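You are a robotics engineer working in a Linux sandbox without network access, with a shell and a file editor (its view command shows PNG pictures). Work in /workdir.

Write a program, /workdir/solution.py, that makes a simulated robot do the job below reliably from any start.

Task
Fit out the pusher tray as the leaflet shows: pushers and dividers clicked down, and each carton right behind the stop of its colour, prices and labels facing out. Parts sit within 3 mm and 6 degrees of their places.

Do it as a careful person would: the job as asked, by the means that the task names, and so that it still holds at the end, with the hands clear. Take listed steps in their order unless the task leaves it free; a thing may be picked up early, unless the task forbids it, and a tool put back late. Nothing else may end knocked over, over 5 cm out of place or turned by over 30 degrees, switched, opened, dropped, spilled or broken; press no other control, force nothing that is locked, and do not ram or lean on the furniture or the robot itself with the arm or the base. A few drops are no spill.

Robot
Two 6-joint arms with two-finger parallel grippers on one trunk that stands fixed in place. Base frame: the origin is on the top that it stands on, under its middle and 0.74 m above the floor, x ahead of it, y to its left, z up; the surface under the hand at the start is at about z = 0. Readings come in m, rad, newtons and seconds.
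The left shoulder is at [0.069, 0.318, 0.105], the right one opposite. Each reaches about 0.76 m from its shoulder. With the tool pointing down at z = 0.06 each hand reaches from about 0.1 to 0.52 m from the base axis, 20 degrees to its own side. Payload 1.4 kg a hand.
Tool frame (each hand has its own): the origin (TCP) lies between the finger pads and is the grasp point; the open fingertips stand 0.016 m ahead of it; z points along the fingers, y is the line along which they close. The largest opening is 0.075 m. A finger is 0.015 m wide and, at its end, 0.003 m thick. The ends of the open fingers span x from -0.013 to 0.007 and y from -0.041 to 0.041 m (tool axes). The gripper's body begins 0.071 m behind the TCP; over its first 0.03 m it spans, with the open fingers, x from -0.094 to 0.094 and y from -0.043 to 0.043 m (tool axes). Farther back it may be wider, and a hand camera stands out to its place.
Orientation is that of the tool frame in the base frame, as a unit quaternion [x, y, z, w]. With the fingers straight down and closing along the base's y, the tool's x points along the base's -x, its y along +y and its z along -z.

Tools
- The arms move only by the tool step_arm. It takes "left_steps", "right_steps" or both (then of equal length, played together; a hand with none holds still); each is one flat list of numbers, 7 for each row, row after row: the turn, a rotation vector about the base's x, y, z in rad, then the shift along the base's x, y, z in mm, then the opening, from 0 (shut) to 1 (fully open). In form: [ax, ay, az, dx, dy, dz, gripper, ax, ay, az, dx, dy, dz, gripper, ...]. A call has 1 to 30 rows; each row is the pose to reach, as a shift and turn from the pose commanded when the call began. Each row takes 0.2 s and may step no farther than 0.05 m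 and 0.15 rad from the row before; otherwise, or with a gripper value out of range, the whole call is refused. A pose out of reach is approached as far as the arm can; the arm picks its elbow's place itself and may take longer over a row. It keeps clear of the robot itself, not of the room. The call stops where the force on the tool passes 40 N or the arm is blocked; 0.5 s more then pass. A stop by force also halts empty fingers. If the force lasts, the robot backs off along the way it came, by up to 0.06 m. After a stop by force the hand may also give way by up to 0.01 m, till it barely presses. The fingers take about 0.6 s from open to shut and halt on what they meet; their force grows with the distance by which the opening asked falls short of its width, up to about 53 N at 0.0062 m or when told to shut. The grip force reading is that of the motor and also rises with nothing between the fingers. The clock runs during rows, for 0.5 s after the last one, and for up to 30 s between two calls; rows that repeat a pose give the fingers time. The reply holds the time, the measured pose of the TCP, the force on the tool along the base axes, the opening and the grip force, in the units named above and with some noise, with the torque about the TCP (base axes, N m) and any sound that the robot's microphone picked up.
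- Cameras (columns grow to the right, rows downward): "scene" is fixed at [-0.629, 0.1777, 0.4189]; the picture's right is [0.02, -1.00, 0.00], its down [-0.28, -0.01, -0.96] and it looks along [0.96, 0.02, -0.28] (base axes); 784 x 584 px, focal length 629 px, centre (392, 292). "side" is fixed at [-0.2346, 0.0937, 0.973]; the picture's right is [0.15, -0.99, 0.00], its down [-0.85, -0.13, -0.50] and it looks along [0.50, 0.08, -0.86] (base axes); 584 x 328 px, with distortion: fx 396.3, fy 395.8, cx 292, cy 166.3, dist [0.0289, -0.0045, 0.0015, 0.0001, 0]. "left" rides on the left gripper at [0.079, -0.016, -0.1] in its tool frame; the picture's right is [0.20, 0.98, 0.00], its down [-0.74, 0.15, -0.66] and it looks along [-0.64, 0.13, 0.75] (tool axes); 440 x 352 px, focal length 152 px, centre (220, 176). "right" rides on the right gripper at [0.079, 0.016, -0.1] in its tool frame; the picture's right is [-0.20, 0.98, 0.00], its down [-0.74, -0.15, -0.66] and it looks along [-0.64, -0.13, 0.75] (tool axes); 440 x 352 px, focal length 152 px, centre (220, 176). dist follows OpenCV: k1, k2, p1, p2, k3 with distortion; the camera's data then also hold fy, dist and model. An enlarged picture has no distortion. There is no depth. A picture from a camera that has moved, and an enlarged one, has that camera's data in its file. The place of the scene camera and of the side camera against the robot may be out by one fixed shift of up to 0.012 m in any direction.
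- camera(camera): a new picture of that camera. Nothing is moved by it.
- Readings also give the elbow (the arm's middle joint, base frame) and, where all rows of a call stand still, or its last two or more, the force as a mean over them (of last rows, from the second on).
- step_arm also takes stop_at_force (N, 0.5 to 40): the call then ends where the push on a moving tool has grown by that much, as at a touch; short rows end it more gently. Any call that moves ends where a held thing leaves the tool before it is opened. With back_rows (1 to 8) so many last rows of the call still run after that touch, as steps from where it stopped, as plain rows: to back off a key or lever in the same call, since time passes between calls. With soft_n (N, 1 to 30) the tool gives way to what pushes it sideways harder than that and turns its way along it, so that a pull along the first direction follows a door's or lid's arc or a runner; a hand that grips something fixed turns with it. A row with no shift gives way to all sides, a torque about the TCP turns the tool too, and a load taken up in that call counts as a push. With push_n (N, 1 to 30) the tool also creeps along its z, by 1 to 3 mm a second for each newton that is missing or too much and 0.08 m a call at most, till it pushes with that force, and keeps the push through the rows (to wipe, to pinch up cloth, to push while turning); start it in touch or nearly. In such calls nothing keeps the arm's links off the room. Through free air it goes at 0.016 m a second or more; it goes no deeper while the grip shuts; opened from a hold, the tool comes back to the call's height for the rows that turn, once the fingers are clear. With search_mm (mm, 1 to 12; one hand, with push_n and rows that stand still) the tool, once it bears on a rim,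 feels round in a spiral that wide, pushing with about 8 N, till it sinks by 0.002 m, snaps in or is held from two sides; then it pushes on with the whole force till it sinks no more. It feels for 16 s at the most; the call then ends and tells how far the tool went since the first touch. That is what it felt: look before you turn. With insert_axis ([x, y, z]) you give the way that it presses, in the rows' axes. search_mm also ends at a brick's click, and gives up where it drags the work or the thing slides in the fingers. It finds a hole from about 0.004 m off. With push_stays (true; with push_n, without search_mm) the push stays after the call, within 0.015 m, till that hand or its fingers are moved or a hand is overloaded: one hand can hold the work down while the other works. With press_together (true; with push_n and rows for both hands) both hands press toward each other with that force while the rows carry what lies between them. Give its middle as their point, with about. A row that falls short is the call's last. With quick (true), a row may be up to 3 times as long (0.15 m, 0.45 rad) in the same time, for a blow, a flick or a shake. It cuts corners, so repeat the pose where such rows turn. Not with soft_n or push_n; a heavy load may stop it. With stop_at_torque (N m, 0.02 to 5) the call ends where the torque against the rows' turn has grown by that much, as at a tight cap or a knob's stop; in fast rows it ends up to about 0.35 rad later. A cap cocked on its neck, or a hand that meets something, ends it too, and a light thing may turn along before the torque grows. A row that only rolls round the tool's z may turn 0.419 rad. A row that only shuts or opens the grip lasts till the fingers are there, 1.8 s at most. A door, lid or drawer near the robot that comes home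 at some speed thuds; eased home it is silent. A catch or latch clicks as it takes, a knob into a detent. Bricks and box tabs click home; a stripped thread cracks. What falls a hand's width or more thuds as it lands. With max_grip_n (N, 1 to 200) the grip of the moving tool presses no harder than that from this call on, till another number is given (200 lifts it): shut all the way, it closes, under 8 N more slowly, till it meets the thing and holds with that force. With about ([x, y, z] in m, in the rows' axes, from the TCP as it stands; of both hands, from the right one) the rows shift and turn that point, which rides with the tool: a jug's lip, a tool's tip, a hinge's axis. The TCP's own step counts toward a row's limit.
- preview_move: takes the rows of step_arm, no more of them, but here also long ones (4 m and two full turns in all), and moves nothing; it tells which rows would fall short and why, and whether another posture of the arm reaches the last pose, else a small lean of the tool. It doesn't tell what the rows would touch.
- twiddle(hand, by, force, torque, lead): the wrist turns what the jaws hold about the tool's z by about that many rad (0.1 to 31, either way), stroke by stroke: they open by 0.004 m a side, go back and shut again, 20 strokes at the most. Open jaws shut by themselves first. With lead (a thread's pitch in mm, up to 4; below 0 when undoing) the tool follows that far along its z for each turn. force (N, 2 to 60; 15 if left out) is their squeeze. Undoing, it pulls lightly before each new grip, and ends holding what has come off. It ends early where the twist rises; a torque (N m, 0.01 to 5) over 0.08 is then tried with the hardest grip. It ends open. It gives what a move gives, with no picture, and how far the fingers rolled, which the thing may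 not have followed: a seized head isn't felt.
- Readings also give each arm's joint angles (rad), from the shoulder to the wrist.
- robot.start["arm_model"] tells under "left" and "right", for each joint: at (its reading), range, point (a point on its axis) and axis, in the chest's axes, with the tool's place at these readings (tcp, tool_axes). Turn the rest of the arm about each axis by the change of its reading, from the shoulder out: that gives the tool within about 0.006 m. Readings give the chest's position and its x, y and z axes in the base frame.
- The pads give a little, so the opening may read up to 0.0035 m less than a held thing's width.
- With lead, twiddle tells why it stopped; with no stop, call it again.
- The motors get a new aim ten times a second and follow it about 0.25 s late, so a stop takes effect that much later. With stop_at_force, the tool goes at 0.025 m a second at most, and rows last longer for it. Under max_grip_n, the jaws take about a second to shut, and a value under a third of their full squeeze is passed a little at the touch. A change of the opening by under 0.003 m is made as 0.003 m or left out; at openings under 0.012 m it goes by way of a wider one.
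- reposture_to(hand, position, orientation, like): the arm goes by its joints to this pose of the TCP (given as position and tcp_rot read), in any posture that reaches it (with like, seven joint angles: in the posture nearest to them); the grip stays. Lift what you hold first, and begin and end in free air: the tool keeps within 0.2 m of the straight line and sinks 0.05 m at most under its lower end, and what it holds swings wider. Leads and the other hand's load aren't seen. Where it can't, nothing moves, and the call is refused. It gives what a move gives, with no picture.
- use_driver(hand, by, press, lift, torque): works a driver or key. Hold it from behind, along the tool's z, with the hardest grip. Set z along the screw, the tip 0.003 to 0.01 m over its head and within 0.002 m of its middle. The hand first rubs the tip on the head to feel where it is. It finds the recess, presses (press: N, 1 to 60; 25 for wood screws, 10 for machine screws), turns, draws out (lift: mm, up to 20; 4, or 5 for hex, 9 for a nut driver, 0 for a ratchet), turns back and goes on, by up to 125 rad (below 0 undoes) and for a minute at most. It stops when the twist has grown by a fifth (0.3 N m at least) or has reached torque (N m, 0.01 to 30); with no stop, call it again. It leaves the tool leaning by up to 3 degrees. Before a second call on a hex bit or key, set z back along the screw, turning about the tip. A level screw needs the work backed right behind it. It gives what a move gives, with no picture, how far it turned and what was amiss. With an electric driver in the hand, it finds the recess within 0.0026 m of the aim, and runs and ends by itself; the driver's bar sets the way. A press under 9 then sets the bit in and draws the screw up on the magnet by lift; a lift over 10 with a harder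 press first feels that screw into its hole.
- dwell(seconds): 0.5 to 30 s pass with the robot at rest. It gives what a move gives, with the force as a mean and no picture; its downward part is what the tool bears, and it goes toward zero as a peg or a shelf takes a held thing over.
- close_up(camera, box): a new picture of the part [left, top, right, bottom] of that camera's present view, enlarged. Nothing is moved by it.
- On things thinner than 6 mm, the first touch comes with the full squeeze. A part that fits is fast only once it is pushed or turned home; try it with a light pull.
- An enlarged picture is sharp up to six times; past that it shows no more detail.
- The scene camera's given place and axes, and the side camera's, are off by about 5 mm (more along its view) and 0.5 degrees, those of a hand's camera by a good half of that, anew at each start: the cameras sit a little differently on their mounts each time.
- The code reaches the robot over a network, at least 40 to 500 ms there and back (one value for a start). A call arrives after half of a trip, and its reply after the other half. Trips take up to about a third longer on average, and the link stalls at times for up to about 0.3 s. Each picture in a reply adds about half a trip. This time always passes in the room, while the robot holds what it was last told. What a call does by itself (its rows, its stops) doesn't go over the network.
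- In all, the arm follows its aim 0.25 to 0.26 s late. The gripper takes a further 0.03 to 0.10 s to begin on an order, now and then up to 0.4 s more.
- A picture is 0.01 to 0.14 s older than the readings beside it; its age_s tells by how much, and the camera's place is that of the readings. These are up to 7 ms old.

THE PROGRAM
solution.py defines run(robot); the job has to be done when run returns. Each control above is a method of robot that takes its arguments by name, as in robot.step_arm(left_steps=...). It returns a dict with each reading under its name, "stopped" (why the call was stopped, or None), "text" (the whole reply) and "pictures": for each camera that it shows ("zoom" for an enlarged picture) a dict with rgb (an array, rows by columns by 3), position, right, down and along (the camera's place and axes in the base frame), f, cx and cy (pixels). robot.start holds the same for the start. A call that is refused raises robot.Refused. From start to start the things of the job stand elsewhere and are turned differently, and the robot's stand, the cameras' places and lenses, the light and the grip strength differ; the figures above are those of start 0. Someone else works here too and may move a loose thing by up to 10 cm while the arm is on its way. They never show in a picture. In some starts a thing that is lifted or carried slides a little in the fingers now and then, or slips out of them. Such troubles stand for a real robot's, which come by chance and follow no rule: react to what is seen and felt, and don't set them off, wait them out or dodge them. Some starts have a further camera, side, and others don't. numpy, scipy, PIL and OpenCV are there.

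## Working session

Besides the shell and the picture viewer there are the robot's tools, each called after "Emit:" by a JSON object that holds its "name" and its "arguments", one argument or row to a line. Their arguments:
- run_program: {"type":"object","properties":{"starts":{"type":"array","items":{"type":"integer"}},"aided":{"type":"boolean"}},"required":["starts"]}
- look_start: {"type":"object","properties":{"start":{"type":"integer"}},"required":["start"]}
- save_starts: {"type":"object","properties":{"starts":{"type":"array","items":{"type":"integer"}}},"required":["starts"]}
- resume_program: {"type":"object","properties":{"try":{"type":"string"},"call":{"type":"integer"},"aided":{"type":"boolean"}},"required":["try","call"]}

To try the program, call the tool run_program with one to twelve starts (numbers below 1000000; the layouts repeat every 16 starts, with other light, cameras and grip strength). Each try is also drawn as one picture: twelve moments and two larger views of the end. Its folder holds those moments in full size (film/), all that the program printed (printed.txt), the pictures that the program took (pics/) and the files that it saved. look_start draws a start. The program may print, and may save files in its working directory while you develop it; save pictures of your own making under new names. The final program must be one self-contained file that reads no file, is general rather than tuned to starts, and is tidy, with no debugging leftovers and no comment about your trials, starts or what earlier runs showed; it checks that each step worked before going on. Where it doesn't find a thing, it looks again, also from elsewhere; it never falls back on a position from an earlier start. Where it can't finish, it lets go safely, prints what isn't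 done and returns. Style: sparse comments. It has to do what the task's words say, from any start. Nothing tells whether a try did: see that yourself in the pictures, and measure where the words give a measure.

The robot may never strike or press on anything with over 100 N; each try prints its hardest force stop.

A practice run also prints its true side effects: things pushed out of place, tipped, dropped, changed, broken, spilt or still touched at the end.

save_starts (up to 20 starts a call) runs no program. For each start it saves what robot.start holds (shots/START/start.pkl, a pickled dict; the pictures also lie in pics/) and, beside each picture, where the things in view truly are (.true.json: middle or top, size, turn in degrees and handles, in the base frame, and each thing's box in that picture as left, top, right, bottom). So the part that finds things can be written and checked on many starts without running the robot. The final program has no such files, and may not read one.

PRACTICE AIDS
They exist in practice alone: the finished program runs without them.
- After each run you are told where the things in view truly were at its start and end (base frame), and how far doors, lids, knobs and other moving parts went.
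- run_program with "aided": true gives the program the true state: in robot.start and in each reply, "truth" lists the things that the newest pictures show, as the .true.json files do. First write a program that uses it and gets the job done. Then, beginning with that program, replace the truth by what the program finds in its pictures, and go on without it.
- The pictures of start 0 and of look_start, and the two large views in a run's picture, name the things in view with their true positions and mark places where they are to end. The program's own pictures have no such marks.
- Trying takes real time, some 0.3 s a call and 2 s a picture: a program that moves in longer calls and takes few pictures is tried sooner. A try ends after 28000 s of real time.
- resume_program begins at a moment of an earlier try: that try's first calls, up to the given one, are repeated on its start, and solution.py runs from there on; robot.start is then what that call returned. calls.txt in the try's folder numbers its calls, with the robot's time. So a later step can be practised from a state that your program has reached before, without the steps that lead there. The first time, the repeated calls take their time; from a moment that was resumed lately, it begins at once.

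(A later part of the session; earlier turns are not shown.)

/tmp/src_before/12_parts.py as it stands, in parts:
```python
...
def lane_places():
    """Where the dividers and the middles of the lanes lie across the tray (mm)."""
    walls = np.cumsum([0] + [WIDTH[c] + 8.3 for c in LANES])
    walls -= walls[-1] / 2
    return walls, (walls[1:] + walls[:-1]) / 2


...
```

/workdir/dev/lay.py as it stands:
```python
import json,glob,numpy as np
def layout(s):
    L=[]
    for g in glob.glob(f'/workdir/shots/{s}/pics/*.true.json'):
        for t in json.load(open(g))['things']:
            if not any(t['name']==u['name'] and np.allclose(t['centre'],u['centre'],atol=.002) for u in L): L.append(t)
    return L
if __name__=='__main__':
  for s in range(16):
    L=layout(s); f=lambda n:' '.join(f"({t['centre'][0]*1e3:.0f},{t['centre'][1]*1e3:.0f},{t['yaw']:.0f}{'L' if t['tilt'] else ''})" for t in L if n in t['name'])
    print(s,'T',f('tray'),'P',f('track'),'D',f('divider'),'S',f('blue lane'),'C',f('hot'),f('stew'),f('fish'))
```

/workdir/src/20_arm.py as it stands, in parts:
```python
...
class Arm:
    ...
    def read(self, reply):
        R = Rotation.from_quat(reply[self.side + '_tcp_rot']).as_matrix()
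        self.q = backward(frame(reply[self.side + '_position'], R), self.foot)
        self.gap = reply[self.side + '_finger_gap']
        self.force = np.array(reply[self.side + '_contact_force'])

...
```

```bash
cd /workdir; grep -n -E "STEP|TROUBLE|reply|END" runs/023_start32/log.txt | cut -c1-250 | tail -48; grep -n -E "STEP|TROUBLE|reply|END" runs/023_start36/log.txt | cut -c1-200 | tail -32
```

```text
127: 741 c291 STEP pusher [ 257.1 -173.3    0. ] 9.8 r[0,-45,18 w28 t0]table l[0,63,28 w25 t15] 0
135: 781 c304 STEP pusher held 3.8 r[-1,-47,18 w28 t1]table l[0,63,28 w25 t15] 0
142: 825 c316 STEP pusher [ 183.6 -111.6    0. ] 0.8 l[0,63,28 w25 t15] 0
151: 865 c329 STEP pusher held 0.8 l[-1,62,28 w25 t14] 0
170: 963 c360 STEP divider [549.  231.6   0. ] 1.1 l[0,-27,42 w3 t15] 0
181: 997 c372 STEP divider held 0.3 l[-0,-34,41 w3 t20] 0
212:1135 c418 STEP divider [580.  286.6   0. ] 1.2 l[0,-4,41 w3 t30] 0
221:1164 c428 STEP divider held 0.6 l[-0,-7,38 w3 t30] 0
241:1274 c457 STEP divider [587.  341.4   0. ] 1.8 l[0,-27,42 w3 t15] 12
251:1313 c470 STEP divider held 0.2 l[-0,-27,42 w3 t15] 0
269:1406 c497 STEP divider [661.7 370.4   0. ] 3.7 l[0,29,41 w3 t30] 24
278:1437 c509 STEP divider held 0.6 l[0,28,43 w3 t30] 0
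296:1525 c534 STEP blue stop [406.2 472.6  12. ] 0.5 l[2,0,42 w4 t15] 0
306:1556 c544 STEP blue stop held 0.9 l[3,-1,35 w4 t8] 0
319:1671 c563    reply left [ 0.6 -0.2  1.9] stopped in row 8 (left hand): the force on the tool passed its limit at 40 N (the readings are from after the stop); the commanded pose is now the measured one 
320:1671 c563 TROUBLE the left arm did not get to the end of its move
322:1679 c565 STEP blue stop held 1.2 l[5,-2,34 w4 t9] 0
342:1804 c590    reply left [0.4 0.8 2. ] stopped in row 8 (left hand): the force on the tool passed its limit at 40 N (the readings are from after the stop); the commanded pose is now the measured one 
343:1804 c590 TROUBLE the left arm did not get to the end of its move
345:1811 c592 STEP blue stop held 0.7 l[6,-1,35 w4 t7] 0
348:1823 c597    reply left [-1.2 -0.2  2.7] stopped in row 5 (left hand): the force on the tool passed its limit at 40 N (the readings are from after the stop); the commanded pose is now the measured one 
349:1823 c597 TROUBLE the left arm did not get to the end of its move
351:1831 c599 STEP blue stop held 0.9 l[6,-1,35 w4 t6] 0
354:1842 c604    reply left [-0.8  0.8  1.8] stopped in row 5 (left hand): the force on the tool passed its limit at 40 N (the readings are from after the stop); the commanded pose is now the measured one 
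355:1842 c604 TROUBLE the left arm did not get to the end of its move
357:1849 c606 STEP blue stop held 0.9 l[6,-1,35 w4 t6] 0
360:1860 c611    reply left [-1.1 -0.1  2.1] stopped in row 5 (left hand): the force on the tool passed its limit at 40 N (the readings are from after the stop); the commanded pose is now the measured one 
361:1860 c611 TROUBLE the left arm did not get to the end of its move
363:1867 c613 STEP blue stop held 1.1 l[6,-1,35 w4 t5] 0
404:2138 c664 TROUBLE the blue stop does not go in
406:2145 c666 STEP blue stop held 1.1 l[6,-1,36 w4 t5] 0
428:2284 c698 STEP green stop [440.5 542.8  12. ] 0.5 l[2,0,42 w4 t15] 0
439:2315 c710 STEP green stop held 0.3 l[5,-0,39 w4 t14] 0
452:2374 c729 STEP red stop [371.9 401.9  12. ] 1.4 l[13,0,42 w4 t0] 0
462:2400 c741 STEP red stop held 0.8 l[13,0,43 w4 t0] 0
475:2463 c761 STEP blue carton [ 65.4 114.4   0. ] 0.0 l[-0,0,85 w30 t0] 0
484:2489 c770 STEP blue carton held 0.0 l[-1,0,85 w30 t0] 0
505:2567 c796 STEP green carton [187.5 226.3   0. ] 0.1 l[-0,0,85 w30 t0] 0
515:2594 c807 STEP green carton held 0.0 l[1,0,85 w30 t0] 0
537:2684 c835 STEP red carton [166.3  52.9   0. ] 0.1 l[-0,0,85 w30 t0] 0
546:2708 c846 STEP red carton held 0.1 l[1,0,82 w30 t1] 0
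553:2736 c855 TROUBLE something is in the way of the left hand
555:2742 c857 STEP red carton held 0.3 l[1,1,83 w30 t2] 0
563:2782 c868 TROUBLE something is in the way of the left hand
565:2794 c870 STEP red carton held 3.2 l[-2,-0,80 w30 t17]table l[-0,0,85 w30 t0] 0
570:2836 c881 STEP red carton [274.3   2.5   0. ] 0.1 l[-0,0,85 w30 t0] 0
572:2839 c884 TROUBLE the red carton is not where it was
573:2839 c884 END 476 MB 135 s cpu
294:1304 c521 STEP divider held 1.2 l[0,-31,39 w3 t44] 0
311:1388 c546 STEP blue stop [415.1 448.5  12. ] 0.6 l[2,0,42 w4 t15] 0
323:1419 c558 STEP blue stop held 0.2 l[4,-0,44 w4 t15] 0
336:1474 c577 STEP red stop [346.9 410.   12. ] 1.4 l[13,0,42 w4 t0] 0
345:1500 c587 STEP red stop held 1.9 l[15,-0,42 w4 t1] 0
388:1797 c640 TROUBLE the red stop does not go in
390:1803 c642 STEP red stop held 1.3 l[13,-2,37 w4 t7] 0
431:2093 c694 TROUBLE the red stop does not go in
433:2104 c696 STEP red stop held 16.1 l[15,-1,35 w4 t5]air r[-20,0,6 w4 t120]air l[13,0,42 w4 t0] 0
443:2173 c711 STEP red stop held 7.9 r[-20,0,6 w4 t120]air l[13,0,42 w4 t0] 0
452:2230 c725 STEP red stop held 1.6 l[15,-0,41 w4 t1] 0
465:2290 c744 STEP green stop [482.6 487.4  56. ] 15.2 l[2,0,2 w4 t165]air r[-8,0,44 w4 t60] 0
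475:2322 c756 STEP green stop held 13.8 l[3,-0,6 w4 t165]air r[-8,0,44 w4 t60] 0
484:2380 c770 STEP green stop held 21.0 r[-9,-1,42 w4 t61]air l[2,0,2 w4 t165]air r[-8,0,44 w4 t60] 0
494:2436 c785 STEP green stop held 13.4 l[3,0,2 w4 t165]air r[-8,0,44 w4 t60] 0
505:2491 c801 STEP green stop held 5.1 r[-8,-0,41 w4 t60] 0
526:2615 c833 STEP blue carton [157.5 179.    0. ] 0.0 l[-0,0,85 w30 t0] 0
535:2643 c844 STEP blue carton held 0.0 l[2,-0,84 w30 t1] 0
556:2715 c871 STEP red carton [95.6 82.1  0. ] 1.0 l[0,-2,85 w44 t15] 0
564:2734 c880 STEP red carton held 0.3 l[-0,-3,83 w44 t14] 0
588:2823 c913 TROUBLE the red carton does not sit right
590:2823 c913 STEP red carton [450.4 294.6  22.6] 0.4 l[2,0,85 w30 t15] 0
598:2848 c922 STEP red carton held 0.2 l[4,-0,82 w30 t15] 0
605:2873 c931 TROUBLE something is in the way of the left hand
607:2879 c933 STEP red carton held 0.2 l[4,-0,82 w30 t15] 0
615:2915 c943 TROUBLE something is in the way of the left hand
617:2924 c945 STEP red carton held 4.1 l[-3,-1,75 w30 t37]table l[-0,0,56 w30 t0] 0
624:2975 c959 STEP red carton [233.1 284.8   0. ] 0.3 l[-0,0,56 w30 t0] 0
625:2976 c959 TROUBLE no free way for the left arm
627:2976 c959 STEP red carton [233.1 284.8   0. ] 0.4 l[2,0,85 w30 t15] 0
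628:2976 c959 TROUBLE no free way for the left arm
629:2976 c959 END 418 MB 135 s cpu
```

```bash
cd /workdir; sed -n '296,426p' runs/023_start32/log.txt | cut -c1-150 | grep -v -E "CK|review"
```

```text
1525 c534 STEP blue stop [406.2 472.6  12. ] 0.5 l[2,0,42 w4 t15] 0
1533 c538    confirm blue stop 0.69 73 [ 5.6 -0.3  0.1  0.5  0.   0.6]
1538 c539    settle 0 [-0.1 -1.1 -3.  -0.5 -0.4  0.3] 1.8
1542 c540    creep [ 0.7 -2.5 -0.5] [0.  0.2 0.3] lag [ 0.7 -2.5 -0.5] [ 0.5  1.1 -1.3]
1544 c541    shut gap 3.1 [0.8 0.9 0.1]
1556 c544    grip 0.53 15 [3.  1.4 5.9 0.1 7.  0.2] gap 3.1
1556 c544 STEP blue stop held 0.9 l[3,-1,35 w4 t8] 0
1568 c548    grip 0.71 46 [ 0.8 -0.1 -0.4  0.6 -1.   0. ] gap 3.1
1568 c548    tray 0.74 545 [ 1.9  1.6 -0.3 -0.2 -0.5 -0.2]
1578 c549    settle 0 [-0.9  0.9 -1.  -0.5 -0.1 -0. ] 1.6
1580 c551    grip 0.61 42 [-0.1  0.2  0.4 -0.1 -0.9 -0.1] gap 3.1
1581 c551    tray 0.77 418 [ 0.3  0.9 -0.3 -0.4 -0.3 -0. ]
1611 c554    settle 2 [-1.  -1.2 -1.1 -0.  -0.1 -0.1] 1.7
1620 c555    lower 0.001 [ 0.  -1.5 18.5] [ 1.6 -0.3 -0.2] [-2.2  0.6 14.7] set()
1638 c557    settle 0 [-0.   0.6  1.   0.1  0.   0.1] 0.8
1641 c559    grip 0.60 42 [ 1.1  0.1  0.1 -0.1  0.9 -0. ] gap 3.1
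1641 c559    tray 0.77 416 [ 0.4  0.8 -0.4 -0.5 -0.3  0. ]
1651 c560    settle 0 [-0.5  0.4  0.3 -0.1 -0.1 -0.1] 0.8
1659 c561    lower 0.001 [ 0.3  0.1 18.4] [ 0.8 -0.6 -0.1] [-2.3  0.  15.4] set()
1671 c563    reply left [ 0.6 -0.2  1.9] stopped in row 8 (left hand): the force on the tool passed its limit at 40 N (the readings are from after the
1671 c563 TROUBLE the left arm did not get to the end of its move
1679 c565 STEP blue stop held 1.2 l[5,-2,34 w4 t9] 0
1688 c569    grip 0.67 43 [ 0.5 -0.  -0.  -0.1  1.  -0.1] gap 3.1
1688 c569    tray 0.72 502 [-0.3  0.3 -0.4 -0.3 -0.3  0.1]
1697 c570    settle 0 [-0.3  1.3 -0.3 -0.2  0.3 -0.1] 1.5
1699 c572    grip 0.74 36 [ 0.1 -0.1 -0.5  0.2  0.7 -0. ] gap 3.1
1700 c572    tray 0.76 409 [ 0.3  0.9 -0.7 -0.4 -0.3  0. ]
1710 c573    settle 0 [-0.1 -0.5 -0.2  0.   0.  -0. ] 0.5
1719 c574    lower 0.001 [-0.  -0.4 18.9] [ 1.3 -0.5 -0.2] [-3.   0.3 16.5] set()
1737 c576    settle 0 [-0.1  0.3  0.2 -0.1  0.1  0.1] 0.5
1740 c578    grip 0.63 35 [-0.1  0.  -0.1 -0.1  0.3 -0. ] gap 3.1
1740 c578    tray 0.76 403 [ 0.1  1.1 -0.3 -0.4 -0.3  0.1]
1749 c579    lower 0.001 [-0.9 -0.4 18.3] [ 0.9 -0.7  0.1] [-1.8  0.5 14.6] set()
1764 c581    settle 0 [ 1.3  0.6  1.7 -0.1  0.1 -0.1] 1.5
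1766 c583    grip 0.65 35 [-0.1  0.  -0.1 -0.   0.3  0. ] gap 3.1
1766 c583    tray 0.76 404 [-0.2  0.9 -0.6 -0.5 -0.3  0.1]
1774 c584    settle 0 [ 0.6 -0.2  0.4 -0.2  0.1  0.2] 0.7
1782 c585    lower 0.001 [ 0.5 -0.1 18.7] [ 1.4 -0.6 -0. ] [-2.   0.2 14.4] set()
1798 c587    settle 0 [-0.4  0.5 -0.5  0.  -0.1 -0.1] 0.7
1800 c589    grip 0.65 36 [-0.  -0.  -0.1 -0.   0.2  0. ] gap 3.1
1800 c589    tray 0.75 421 [ 0.6  1.3 -0.6 -0.4 -0.4 -0. ]
1804 c590    reply left [0.4 0.8 2. ] stopped in row 8 (left hand): the force on the tool passed its limit at 40 N (the readings are from after the st
1804 c590 TROUBLE the left arm did not get to the end of its move
1811 c592 STEP blue stop held 0.7 l[6,-1,35 w4 t7] 0
1820 c596    grip 0.75 41 [ 0.5 -0.1 -0.1  0.1  0.5  0. ] gap 3.1
1820 c596    tray 0.76 518 [ 0.1  0.3 -0.7 -0.5 -0.3 -0. ]
1823 c597    reply left [-1.2 -0.2  2.7] stopped in row 5 (left hand): the force on the tool passed its limit at 40 N (the readings are from after the
1823 c597 TROUBLE the left arm did not get to the end of its move
1831 c599 STEP blue stop held 0.9 l[6,-1,35 w4 t6] 0
1839 c603    grip 0.72 41 [-0.  -0.  -0.1 -0.   0.3 -0. ] gap 3.1
1839 c603    tray 0.76 526 [ 0.3  0.6 -0.3 -0.4 -0.4 -0.1]
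1842 c604    reply left [-0.8  0.8  1.8] stopped in row 5 (left hand): the force on the tool passed its limit at 40 N (the readings are from after the
1842 c604 TROUBLE the left arm did not get to the end of its move
1849 c606 STEP blue stop held 0.9 l[6,-1,35 w4 t6] 0
1856 c610    grip 0.73 41 [-0.3  0.1  0.2 -0.2  0.3 -0. ] gap 3.1
1857 c610    tray 0.76 519 [ 0.8  0.7 -0.6 -0.4 -0.3 -0.2]
1860 c611    reply left [-1.1 -0.1  2.1] stopped in row 5 (left hand): the force on the tool passed its limit at 40 N (the readings are from after the
1860 c611 TROUBLE the left arm did not get to the end of its move
1867 c613 STEP blue stop held 1.1 l[6,-1,35 w4 t5] 0
1875 c617    grip 0.71 40 [ 0.6 -0.3 -0.6  0.4  0.2  0.2] gap 3.1
1876 c617    tray 0.76 536 [ 0.8  0.9 -0.5 -0.4 -0.3 -0.2]
1885 c618    settle 0 [ 1.   0.8  0.8 -0.1  0.3  0.1] 1.5
1887 c620    grip 0.71 36 [-0.7  0.1 -0.1 -0.2  0.2  0.1] gap 3.1
1887 c620    tray 0.74 401 [ 0.2  0.7 -0.7 -0.5 -0.4  0.1]
1896 c621    settle 0 [-0.5  0.1  0.7 -0.1  0.1 -0.1] 0.7
1904 c622    lower 0.001 [ 0.1 -0.  18.6] [ 1.1 -0.6 -0. ] [-1.8  1.9 14.5] set()
1920 c624    settle 0 [ 0.4  0.8  1.  -0.1  0.  -0.1] 1.0
1922 c626    grip 0.64 37 [-0.1  0.   0.1 -0.1  0.   0. ] gap 3.1
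1923 c626    tray 0.75 421 [-0.1  1.  -0.4 -0.5 -0.4  0.1]
1931 c627    settle 0 [-0.3 -0.   0.  -0.1 -0.2 -0.1] 0.5
1939 c628    lower 0.001 [ 0.5  0.2 18.2] [ 1.1 -0.7 -0.2] [-2.5 -0.2 14.8] set()
1954 c630    settle 0 [ 0.3  1.3  0.8 -0.2  0.  -0.1] 1.5
1956 c632    grip 0.66 37 [ 0.1 -0.  -0.1  0.   0.1  0. ] gap 3.1
1956 c632    tray 0.75 416 [ 0.2  0.8 -0.5 -0.5 -0.4  0.1]
1964 c633    settle 0 [-0.2 -0.1  0.8  0.1  0.1  0. ] 0.4
1972 c634    lower 0.001 [-0.5 -1.4  5.2] [0.1 0.4 0.2] [0.3 1.2 5. ] set()
1976 c635    lower 0.005 [-0.6 -1.4  4.9] [0.3 0.1 0.2] [-0.1  0.3  7.7] set()
1993 c637    settle 0 [-0.2 -0.4 -1.7  0.1  0.   0.1] 0.9
1995 c639    grip 0.61 36 [-0.8  0.3  0.3 -0.3 -0.4 -0.2] gap 3.1
1996 c639    tray 0.74 413 [ 0.3  1.1 -0.6 -0.5 -0.4  0.1]
2004 c640    settle 0 [-0.1 -0.2 -0.1 -0.1 -0.2 -0. ] 0.2
2011 c641    lower 0.001 [ 0.6 -0.3 18.4] [ 1.  -0.6 -0.2] [-1.6 -0.9 14.4] set()
2027 c643    settle 0 [-0.4  0.3  0.5  0.1  0.   0.1] 0.6
2029 c645    grip 0.63 34 [-0.5  0.2  0.4 -0.3 -0.4 -0. ] gap 3.3
2029 c645    tray 0.75 410 [ 0.2  0.9 -0.5 -0.5 -0.3  0.1]
2038 c646    lower 0.001 [ 0.5 -0.6 18. ] [ 1.1 -0.5 -0.2] [-0.6  0.7 14.7] set()
2053 c648    settle 0 [-0.2  0.3  0.9 -0.1  0.1 -0. ] 0.6
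2055 c650    grip 0.74 37 [ 1.9 -0.4 -0.1  0.5  0.4  0. ] gap 3.3
2055 c650    tray 0.74 423 [-0.1  0.8 -0.7 -0.4 -0.4  0.1]
2071 c652    settle 1 [-0.4 -0.4  0.1 -0.  -0.1  0.1] 0.6
2078 c653    lower 0.001 [ 0.7 -0.1 18.2] [ 1.1 -0.6  0. ] [-1.4  0.5 14.9] set()
2093 c655    settle 0 [-0.1  0.  -0.  -0.1 -0.1 -0. ] 0.2
2095 c657    grip 0.74 36 [ 0.2  0.  -0.4  0.1  0.4  0.1] gap 3.3
2095 c657    tray 0.75 413 [ 0.4  1.  -0.4 -0.5 -0.3 -0. ]
2103 c658    lower 0.001 [ 1.4  0.3 17.3] [ 1.  -0.7 -0.3] [-1.1 -0.3 14.8] set()
2118 c660    settle 0 [ 0.2 -0.  -0.  -0.   0.   0.1] 0.2
2121 c662    grip 0.59 32 [-0.5  0.1 -0.2 -0.1  0.3  0. ] gap 3.3
2121 c662    tray 0.74 409 [-0.   0.9 -0.6 -0.4 -0.4  0.1]
2131 c663    lower 0.001 [-0.3 -0.1 17.5] [ 1.1 -0.2 -0.1] [-0.4 -0.2 13.2] set()
2138 c664 TROUBLE the blue stop does not go in
2145 c666 STEP blue stop held 1.1 l[6,-1,36 w4 t5] 0
2153 c670    grip 0.60 39 [ 0.8 -0.1 -0.1  0.1  0.7 -0.2] gap 3.3
2154 c670    tray 0.74 521 [ 0.4  0.6 -0.6 -0.6 -0.3 -0. ]
2162 c671    settle 0 [ 1.1  0.4  1.  -0.1  0.1 -0.1] 1.3
2164 c673    grip 0.65 37 [-0.4 -0.  -0.2 -0.   0.2  0.1] gap 3.3
2164 c673    tray 0.74 415 [-0.2  0.5 -0.5 -0.5 -0.4  0.1]
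2173 c674    settle 0 [-0.5 -0.6 -0.4  0.1  0.1  0.1] 0.9
2182 c675    lower 0.001 [-0.1 -0.2 17.4] [ 1.2 -0.5  0.1] [-0.6 -0.4 13.7] set()
2198 c677    settle 0 [-0.4 -0.4 -1.2  0.3 -0.2 -0.1] 0.9
2200 c679    grip 0.65 35 [ 0.   0.   0.  -0.   0.  -0.1] gap 3.1
2201 c679    tray 0.73 418 [ 0.4  0.5 -0.5 -0.6 -0.4  0.1]
2217 c681    settle 1 [-0.2  0.1  0.7 -0.1  0.2  0. ] 0.5
2225 c682    lower 0.001 [ 0.5  0.  16.8] [ 0.7 -0.2 -0.1] [-2.1 -0.4 13.7] set()
2240 c684    settle 0 [-0.9  0.2 -0.5  0.2 -0.2 -0.1] 1.0
2242 c686    grip 0.65 35 [ 0.3  0.  -0.2  0.   0.4 -0. ] gap 3.1
2243 c686    tray 0.74 422 [ 0.1  0.8 -0.5 -0.6 -0.4  0.1]
2258 c688    settle 1 [-0.8 -0.4 -0.6  0.1  0.  -0. ] 1.0
2265 c689    lower 0.001 [-0.3 -1.3  4.1] [0.1 0.4 0.1] [1.1 1.4 3.6] set()
2268 c690    bear 9.0 [-0.2  0.1 -0.2] [-0.1  0.1 -0.1  0.1 -0.2 -0. ] [1.5 1.  7.9] set()
2282 c697    tray 0.72 601 [ 0.7 -0.1 -1.  -0.5 -0.5 -0.1]
2282 c697    seated? blue stop 0.74 0.74 46 [ 0.4 -0.  -0.   0.   0.  -0.2]
```

```bash
cd /workdir/runs/023_start32/fits; python3 - <<'E'
import cv2,numpy as np,glob
fs=['0538_confirm','0544_grip','0548_grip','0572_grip']
ims=[cv2.imread(f+'.jpg') for f in fs]; W=max(i.shape[1] for i in ims)
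ims=[np.pad(i,((0,0),(0,W-i.shape[1]),(0,0))) for i in ims]
cv2.imwrite('/tmp/a.png',np.vstack(ims))
E
cd ..; python3 - <<'E'
import json
for l in open('truth.jsonl'):
    c,T=json.loads(l)
    if 535<c<580: print(c,[(t['name'][:9],t['centre'],t['yaw'],t.get('tilt')) for t in T if 'blue lane' in t['name']])
E
```

```text
537 [('blue lane', [0.406, 0.471, 0.034], -116.0, 0)]
544 [('blue lane', [0.412, 0.471, 0.159], -116.0, 3)]
547 [('blue lane', [0.273, 0.204, 0.081], -138.0, 5)]
550 [('blue lane', [0.27, 0.2, 0.049], -138.0, 5)]
558 [('blue lane', [0.272, 0.202, 0.048], -138.0, 2)]
568 [('blue lane', [0.27, 0.2, 0.078], -138.0, 2)]
571 [('blue lane', [0.27, 0.202, 0.048], -138.0, 0)]
577 [('blue lane', [0.271, 0.2, 0.048], -138.0, 0)]
```

View /tmp/a.png

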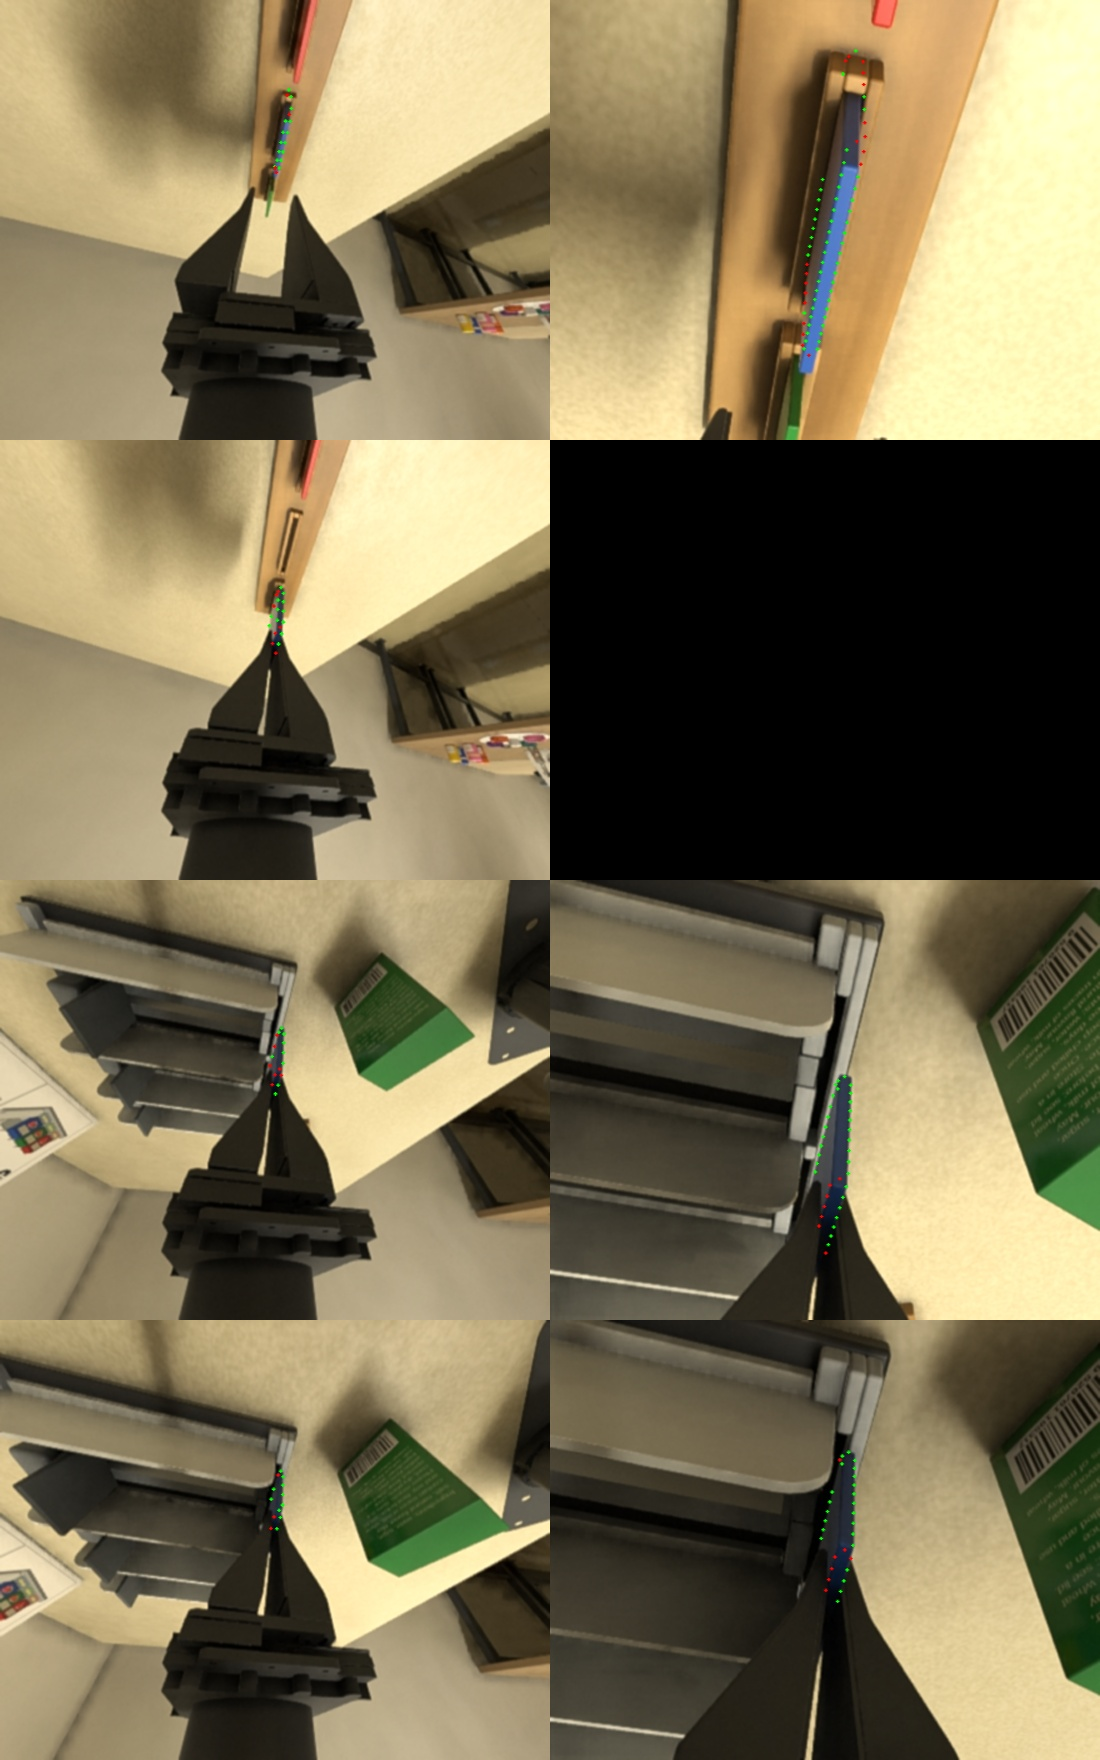

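```bash
cd /workdir; sed -n '537,573p' runs/023_start32/log.txt | cut -c1-150 | grep -v -E "CK|review"; echo; sed -n '336,356p;462,476p;556,629p' runs/023_start36/log.txt | cut -c1-150 | grep -v -E "CK|review"
```

```text
2684 c835 STEP red carton [166.3  52.9   0. ] 0.1 l[-0,0,85 w30 t0] 0
2687 c838    confirm red carton 0.86 86 [ 1.2 -0.8  0.7  0.6 -1.1 -1.7]
2691 c839    settle 0 [-1.1  0.2 -1.6  0.1 -0.1 -0.3] 1.3
2694 c840    creep [-1.   1.7 -2.6] [-0.4 -0.  -0.2] lag [-1.   1.7 -2.6] [-0.7  1.5 -1.3]
2695 c841    creep [ 2.3 -3.5  3.3] [ 0.8 -0.  -0.2] lag [ 1.7 -2.4  1.8] [ 0.8 -1.3  0.5]
2697 c842    creep [-1.8  1.4 -2. ] [-0.4 -0.1  0.2] lag [-1.   0.4 -1.6] [-0.1  0.2 -1. ]
2699 c843    shut gap 29.7 [-0.6  1.3  0.1]
2708 c846    grip 0.57 26 [ 0.8 -0.1  0.9 -0.4  0.4  0. ] gap 29.7
2708 c846 STEP red carton held 0.1 l[1,0,82 w30 t1] 0
2716 c850    grip 0.67 78 [ 0.2 -0.4 -0.3 -1.4 -0.4 -0. ] gap 29.7
2716 c850    tray 0.67 362 [-0.6 -0.4 -1.5 -0.1  0.  -0. ]
2722 c851    settle 0 [ 0.2 -0.3  0.8 -0.1  0.2  0. ] 0.6
2723 c853    grip 0.75 70 [ 0.3 -0.2 -0.4 -0.5 -0.  -0.1] gap 29.7
2723 c853    tray 0.68 354 [-0.  -0.2 -1.   0.   0.1 -0.1]
2736 c855    creep [-8.6 -9.  22. ] [2.7 0.6 0.2] lag [-8.6 -9.  22. ] [-2.7 -1.9  7. ]
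2736 c855 TROUBLE something is in the way of the left hand
2742 c857 STEP red carton held 0.3 l[1,1,83 w30 t2] 0
2748 c861    grip 0.73 70 [-3.   0.8  2.4  0.6 16.7  0.2] gap 29.3
2749 c861    tray 0.69 378 [-1.8 -1.2 -1.7 -0.1  0.   0.1]
2756 c862    settle 0 [0.3 0.  0.7 0.1 0.1 0.2] 0.7
2758 c864    grip 0.75 87 [-0.6  0.1  0.9  0.6  0.1  0.1] gap 29.3
2758 c864    tray 0.70 420 [ 0.7 -0.  -1.2 -0.2  0.2 -0.1]
2770 c866    settle 1 [-0.6  0.1  1.3 -0.1 -0.  -0.1] 0.7
2782 c868    creep [  3.5 -11.7  23.2] [ 5.7 -1.2  1.3] lag [-26.9 -11.   32.5] [-8.4 -1.3  7.8]
2782 c868 TROUBLE something is in the way of the left hand
2794 c870 STEP red carton held 3.2 l[-2,-0,80 w30 t17]table l[-0,0,85 w30 t0] 0
2814 c874    grip 0.58 21 [-5.7 -0.3 -1.4 -0.  15.3  0.1] gap 29.5
2821 c875    settle 0 [-0.5 -0.5 -0.5  1.2 -0.8  0.4] 3.1
2826 c876    creep [-0.2  1.3  0.3] [ 0.5 -0.3  0. ] lag [-0.2  1.3  0.3] [-0.3  1.  -0.9]
2836 c881 STEP red carton [274.3   2.5   0. ] 0.1 l[-0,0,85 w30 t0] 0
2839 c884    confirm red carton 0.25 91 [0.6 0.7 1.7 0.  0.  1.1]
2839 c884 TROUBLE the red carton is not where it was
2839 c884 END 476 MB 135 s cpu

1474 c577 STEP red stop [346.9 410.   12. ] 1.4 l[13,0,42 w4 t0] 0
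1478 c581    confirm red stop 0.64 50 [ 4.9  0.5  0.   0.1 -0.  -0.4]
1483 c582    settle 0 [-0.1 -1.  -0.8  0.2  0.1  0. ] 1.0
1487 c583    creep [ 0.2 -0.8  0.3] [0.2 0.1 0. ] lag [ 0.2 -0.8  0.3] [-1.1  0.3 -0.3]
1490 c584    shut gap 3.2 [-0.1 -0.5  0.1]
1500 c587    grip 0.38 8 [2.1 0.4 0.7 0.  0.5 0. ] gap 3.2
1500 c587 STEP red stop held 1.9 l[15,-0,42 w4 t1] 0
1509 c591    grip 0.64 22 [ 2.2 -0.1  1.   0.1  0.5  0. ] gap 3.2
1510 c591    tray 0.80 608 [ 0.8  0.2 -1.8 -0.4  0.1 -0.2]
1519 c592    settle 0 [-0.6  0.6 -2.3  0.  -0.2  0. ] 1.3
1520 c594    grip 0.68 31 [-5.1  1.2  0.1 -0.   0.1  0.2] gap 3.2
1520 c594    tray 0.79 507 [ 0.  -0.6 -0.9 -0.4  0.1  0.1]
1530 c595    settle 0 [ 0.  -0.9  0.4 -0.2 -0.  -0. ] 0.9
1538 c596    lower 0.001 [ 0.5 -0.1 14.2] [ 0.4 -0.7 -0. ] [ 0.7 -0.7  7.5] set()
1553 c598    settle 0 [-0.6 -1.2 -0.2  0.1 -0.2 -0. ] 1.5
1554 c600    grip 0.63 32 [-0.6  0.4 -0.  -0.3 -0.5  0. ] gap 3.2
1555 c600    tray 0.80 496 [ 0.3 -0.3 -1.1 -0.5  0.1  0. ]
1564 c601    settle 0 [ 0.  -0.1  0.4 -0.1  0.1 -0. ] 0.2
2279 c743    tray 0.76 505 [ 1.4 -0.7 -0.6 -0.6  0.2 -0.2]
2279 c743    seated? red stop 0.73 0.73 32 [ 0.1 -0.2 -0.  -0.1  0.  -0.1]
2290 c744 STEP green stop [482.6 487.4  56. ] 15.2 l[2,0,2 w4 t165]air r[-8,0,44 w4 t60] 0
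2299 c748    confirm green stop 0.71 83 [-0.5  2.2  0.1  0.3 -0.  -0.9]
2303 c749    settle 0 [ 2.1  0.7  4.1 -0.3  0.6 -0. ] 2.1
2307 c750    creep [-0.7  1.2 -4.1] [-0.2  0.4 -0.1] lag [-0.7  1.2 -4.1] [3.7 0.6 1. ]
2308 c751    creep [-0.4  0.9 -3.1] [-0.2  0.3 -0.1] lag [-0.8  1.6 -5.6] [ 1.7  0.6 -1.5]
2310 c752    creep [ 0.1  0.2 -2.8] [-0.   0.3  0.1] lag [-0.5  1.4 -7.1] [3.4 1.1 0.2]
2311 c753    shut gap 3.2 [ 0.3  0.2 -0.1]
2320 c756    grip 0.64 16 [ 0.9 -0.2  0.7  0.1 -0.   0.1] gap 3.2
2322 c756 STEP green stop held 13.8 l[3,-0,6 w4 t165]air r[-8,0,44 w4 t60] 0
2336 c758    settle 0 [-0.4 -1.3  0.5 -0.1 -0.6  0.1] 1.3
2715 c871 STEP red carton [95.6 82.1  0. ] 1.0 l[0,-2,85 w44 t15] 0
2718 c874    confirm red carton 0.91 98 [ 0.5  1.   3.1 -0.7 -1.   0.6]
2722 c875    settle 0 [-0.5  0.6 -2.1  0.3 -0.  -0. ] 1.1
2725 c876    creep [-0.1  1.5 -1.7] [-0.4  0.2 -0. ] lag [-0.1  1.4 -1.7] [ 0.5 -0.4 -1.2]
2727 c877    shut gap 43.5 [-0.8 -0.2 -0.4]
2734 c880    grip 0.75 36 [ 0.9  0.2  0.4 -0.6  0.7  0.2] gap 43.5
2734 c880 STEP red carton held 0.3 l[-0,-3,83 w44 t14] 0
2741 c884    grip 0.84 79 [ 1.1 -0.2 -1.1 -0.4 -0.7  0.1] gap 43.5
2741 c884    tray 0.79 613 [-0.3 -0.2 -0.4  0.2  0.2  0.1]
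2746 c885    settle 0 [-0.6 -0.3  1.2  1.   0.2 -0.2] 1.9
2747 c887    grip 0.84 81 [-0.   0.   0.  -0.3 -0.4 -0.3] gap 43.5
2747 c887    tray 0.77 567 [ 0.1 -0.2 -0.2  0.2  0.1  0.1]
2759 c889    settle 1 [-1.  -0.9  1.7  0.3  0.1  0. ] 2.0
2767 c891    creep [-1.4 -0.3 -5.5] [ 0.6  0.5 -0.2] lag [-1.4 -0.3 -5.5] [-0.6 -0.8 -1. ]
2769 c892    creep [ 3.2 -1.4  2.6] [-0.1 -0.4  0.2] lag [ 2.4 -1.6 -0.7] [ 1.7 -1.3  0.2]
2771 c893    creep [-2.1  0.2 -4.9] [ 0.6  0.6 -0.2] lag [-1.  -0.8 -6.7] [ 1.2 -0.7 -0.7]
2777 c894    creep [-1.3  0.2 -5.3] [0.8 0.3 0.2] lag [-1.3  0.2 -5.3] [ 0.5  0.6 -1.7]
2779 c895    creep [ 2.1 -0.4  1.4] [-0.1 -0.2 -0.6] lag [ 1.3 -0.3 -1.8] [ 0.8 -0.4 -1.5]
2785 c896    settle 0 [-0.2 -0.3 -0.8  0.1 -0.1 -0.1] 0.7
2786 c898    grip 0.71 67 [-0.8  0.2  1.2  0.6  0.6 -0.1] gap 43.2
2786 c898    tray 0.85 500 [ 0.9  0.8 -0.2  0.2  0.2 -0.2]
2800 c900    settle 1 [-0.4 -0.8 -1.6 -0.1 -0.2  0.2] 1.2
2804 c901    creep [ 3.  -1.2 -1.7] [ 0.3 -0.2  0.1] lag [ 3.  -1.2 -1.7] [0.8 0.1 0.8]
2807 c902    creep [ 2.8 -1.4 -0.9] [-0.  -0.2  0.4] lag [ 4.7 -2.2 -2. ] [ 2.7  0.4 -0.5]
2809 c903    creep [ 0.9 -0.2 -1.6] [0.2 0.1 0.1] lag [ 4.5 -1.8 -3.2] [ 2.7 -0.4 -0.7]
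2813 c904    lower 0.001 [ 3.9 -0.5  0.2] [-0.3 -0.4  0.3] [ 1.  -0.3 -0.3] set()
2820 c910    tray 0.77 560 [ 0.1  0.1 -0.8  0.1  0.1 -0. ]
2820 c910    seated? red carton 0.72 0.72 81 [-1.9  2.6  1.4 -0.2  0.1  0.1]
2823 c913    tray 0.77 475 [ 0.1 -0.3 -0.4  0.1  0.   0.1]
2823 c913    seated? red carton 0.78 0.78 59 [-2.   3.3  0.3 -0.4 -0.3 -0.1]
2823 c913 TROUBLE the red carton does not sit right
2823 c913 STEP red carton [450.4 294.6  22.6] 0.4 l[2,0,85 w30 t15] 0
2827 c916    confirm red carton 0.86 62 [ 0.5  0.1 -1.2 -0.2  0.   0.1]
2831 c917    settle 0 [ 0.2 -1.1  2.3 -1.   0.2  0.2] 1.5
2835 c918    creep [ 0.  -0.1 -2.4] [-0.6  0.2  0.1] lag [ 0.  -0.1 -2.4] [ 0.8 -0.5 -1.3]
2838 c919    shut gap 29.4 [ 2.2 -0.6 -0.1]
2848 c922    grip 0.72 29 [ 2.   0.1  0.5  0.1  0.3 -0. ] gap 29.4
2848 c922 STEP red carton held 0.2 l[4,-0,82 w30 t15] 0
2852 c926    grip 0.84 67 [ 0.3 -0.2 -0.3  0.1 -0.2 -0.1] gap 29.4
2853 c926    tray 0.70 401 [-0.5 -0.2 -0.9 -0.2  0.   0.2]
2859 c927    settle 0 [-0.8  0.9 -1.3 -0.4 -0.2  0.2] 1.8
2860 c929    grip 0.81 74 [-0.5  0.1  0.1  0.1  0.4 -0.1] gap 29.4
2860 c929    tray 0.70 391 [-0.3 -0.4 -0.7 -0.1 -0.   0.1]
2873 c931    creep [16.3 16.1 12.5] [ 1.  -5.4 -0.8] lag [16.3 16.1 12.5] [1.6 3.1 2.9]
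2873 c931 TROUBLE something is in the way of the left hand
2879 c933 STEP red carton held 0.2 l[4,-0,82 w30 t15] 0
2885 c937    grip 0.63 87 [ -6.5   0.5   7.2   1.  -19.   -0.4] gap 29.4
2885 c937    tray 0.64 294 [ 1.3  1.5 -0.5  0.  -0.2 -0.1]
2893 c938    settle 0 [ 2.1  0.7  1.  -0.4  0.3  0.4] 2.3
2897 c940    grip 0.75 84 [ 2.   1.   0.5  0.6 -3.9 -0.2] gap 29.4
2897 c940    tray 0.70 246 [-0.3 -0.3 -0.1 -0.   0.1  0.1]
2903 c941    settle 0 [ 1.7  0.3  2.5 -0.4  0.2  0.5] 1.6
2915 c943    creep [10.  10.4 15.5] [-0.3 -4.3 -0.9] lag [10.1 10.4 15.5] [1.  1.5 1.4]
2915 c943 TROUBLE something is in the way of the left hand
2924 c945 STEP red carton held 4.1 l[-3,-1,75 w30 t37]table l[-0,0,56 w30 t0] 0
2935 c948    grip 0.72 35 [  3.6  -0.    3.3   0.3 -18.8  -0.3] gap 29.4
2943 c950    settle 0 [-5.4  3.6 -2.1  0.3 -0.2  7.3] 13.4
2948 c951    creep [-5.7  4.4 -0.3] [ 0.  -0.2  7.8] lag [-0.4  1.9 -0.4] [ 0.1  1.5 -1.5]
2955 c953    creep [-2.9  1.6  2.1] [0.4 0.  7.2] lag [2.3 0.3 1.8] [ 1.1 -0.9 -0.8]
2964 c955    creep [-5.   3.1  0.7] [ 0.1 -0.2  7.7] lag [1.7 1.1 1.6] [-0.7 -0.4 -0.6]
2975 c959 STEP red carton [233.1 284.8   0. ] 0.3 l[-0,0,56 w30 t0] 0
2976 c959 TROUBLE no free way for the left arm
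2976 c959 STEP red carton [233.1 284.8   0. ] 0.4 l[2,0,85 w30 t15] 0
2976 c959 TROUBLE no free way for the left arm
2976 c959 END 418 MB 135 s cpu
```

```bash
cd /workdir; cat > dev/tt.py <<'E'
import json,sys,numpy as np
run,name,a,b=sys.argv[1],sys.argv[2],int(sys.argv[3]),int(sys.argv[4]); tray=None
for l in open(f'/workdir/runs/{run}/truth.jsonl'):
    c,T=json.loads(l)
    tray=next((t for t in T if 'tray' in t['name']),tray)
    if a<=c<=b:
        y=np.radians(tray['yaw']); R=np.array([[np.cos(y),np.sin(y)],[-np.sin(y),np.cos(y)]])
        for t in T:
            if name in t['name']:
                p=R@(np.array(t['centre'][:2])-tray['centre'][:2])*1e3-(0,4)
                print(c,t['name'][:10],'x %.1f y %.1f z %.0f'%(*p,t['centre'][2]*1e3),'yaw',t['yaw']-tray['yaw'],'tilt',t.get('tilt'))
E
python3 dev/tt.py 023_start32 hot 845 884; python3 dev/tt.py 023_start36 hot 880 950; python3 dev/tt.py 023_start36 'red lane' 585 700;python3 dev/tt.py 023_start34 'carton' 700 710;python3 dev/tt.py 023_start34 'stop' 700 710; python3 -c "
exec(open('dev/env.py').read()); print(lane_places())"; cd runs/023_start32/fits;  python3 - <<'E'
import cv2,numpy as np,glob
fs=['0853_grip','0853_tray','0861_grip','0884_confirm']
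ims=[cv2.imread(f+'.jpg') for f in fs]; W=max(i.shape[1] for i in ims)
ims=[np.pad(i,((0,0),(0,W-i.shape[1]),(0,0))) for i in ims]
cv2.imwrite('/tmp/a.png',np.vstack(ims))
E
```

```text
846 hot spice  x 232.3 y -44.9 z 176 yaw -6.0 tilt 16
849 hot spice  x -52.7 y -38.6 z 159 yaw 1.0 tilt 14
852 hot spice  x -59.3 y -34.0 z 124 yaw 0.0 tilt 7
860 hot spice  x -54.8 y -39.4 z 163 yaw 4.0 tilt 26
863 hot spice  x -55.4 y -41.6 z 122 yaw 1.0 tilt 15
874 hot spice  x 194.7 y 50.8 z 112 yaw 159.0 tilt 29
883 hot spice  x 199.7 y 50.4 z 48 yaw 159.0 tilt 0
880 hot spice  x 343.5 y -141.1 z 177 yaw 30.0 tilt 10
883 hot spice  x -57.2 y -34.6 z 151 yaw 0.0 tilt 3
886 hot spice  x -62.3 y -31.3 z 124 yaw 0.0 tilt 1
897 hot spice  x -64.0 y -66.1 z 77 yaw 1.0 tilt 1
909 hot spice  x -65.9 y -69.8 z 70 yaw 0.0 tilt 0
912 hot spice  x -65.9 y -69.8 z 70 yaw 0.0 tilt 0
915 hot spice  x -65.9 y -69.8 z 70 yaw 0.0 tilt 0
922 hot spice  x -72.6 y -63.7 z 176 yaw 0.0 tilt 6
925 hot spice  x -56.4 y -35.3 z 152 yaw 0.0 tilt 5
928 hot spice  x -63.0 y -32.1 z 126 yaw 0.0 tilt 1
936 hot spice  x -50.5 y -40.6 z 159 yaw -1.0 tilt 25
939 hot spice  x -63.0 y -30.7 z 124 yaw -1.0 tilt 12
948 hot spice  x 109.1 y -195.1 z 115 yaw 23.0 tilt 28
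587 red lane s x -70.8 y -220.1 z 162 yaw -13.0 tilt 6
590 red lane s x -67.6 y -92.5 z 89 yaw 0.0 tilt 1
593 red lane s x -64.9 y -89.5 z 55 yaw 0.0 tilt 1
599 red lane s x -69.8 y -90.5 z 53 yaw 0.0 tilt 1
605 red lane s x -68.3 y -91.8 z 51 yaw 0.0 tilt 1
612 red lane s x -73.2 y -92.8 z 56 yaw 0.0 tilt 1
618 red lane s x -67.0 y -90.4 z 50 yaw 0.0 tilt 7
624 red lane s x -68.2 y -94.7 z 50 yaw 0.0 tilt 7
630 red lane s x -64.8 y -91.0 z 47 yaw 0.0 tilt 6
636 red lane s x -68.3 y -91.8 z 50 yaw 0.0 tilt 7
645 red lane s x -69.7 y -93.3 z 79 yaw 1.0 tilt 8
648 red lane s x -66.2 y -92.4 z 50 yaw 1.0 tilt 7
654 red lane s x -66.2 y -91.0 z 49 yaw 1.0 tilt 6
660 red lane s x -69.7 y -93.3 z 50 yaw 0.0 tilt 6
666 red lane s x -69.7 y -93.3 z 48 yaw 1.0 tilt 1
672 red lane s x -66.3 y -89.6 z 48 yaw 1.0 tilt 1
679 red lane s x -68.2 y -94.7 z 48 yaw 1.0 tilt 2
686 red lane s x -66.8 y -94.6 z 48 yaw 1.0 tilt 1
691 red lane s x -67.7 y -91.1 z 48 yaw 1.0 tilt 2
699 red lane s x 294.1 y 32.7 z 222 yaw 234.0 tilt 49
700 hot spice  x -62.3 y -71.7 z 70 yaw 0.0 tilt 0
700 stew spice x -7.1 y -71.6 z 70 yaw 0.0 tilt 0
700 fish spice x 58.2 y -73.9 z 70 yaw 1.0 tilt 0
703 hot spice  x -62.3 y -71.7 z 70 yaw 0.0 tilt 0
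703 stew spice x -7.1 y -71.6 z 70 yaw 0.0 tilt 0
703 fish spice x 58.2 y -73.9 z 70 yaw 1.0 tilt 0
700 red lane s x -64.2 y -90.2 z 34 yaw 0.0 tilt 0
700 green lane x -8.2 y -90.8 z 34 yaw 0.0 tilt 0
700 blue lane  x 56.2 y -91.0 z 34 yaw 0.0 tilt 0
703 red lane s x -64.2 y -90.2 z 34 yaw 0.0 tilt 0
703 green lane x -8.2 y -90.8 z 34 yaw 0.0 tilt 0
703 blue lane  x 56.2 y -91.0 z 34 yaw 0.0 tilt 0
(array([-90.45, -38.15,  22.15,  90.45]), array([-64.3,  -8. ,  56.3]))
```

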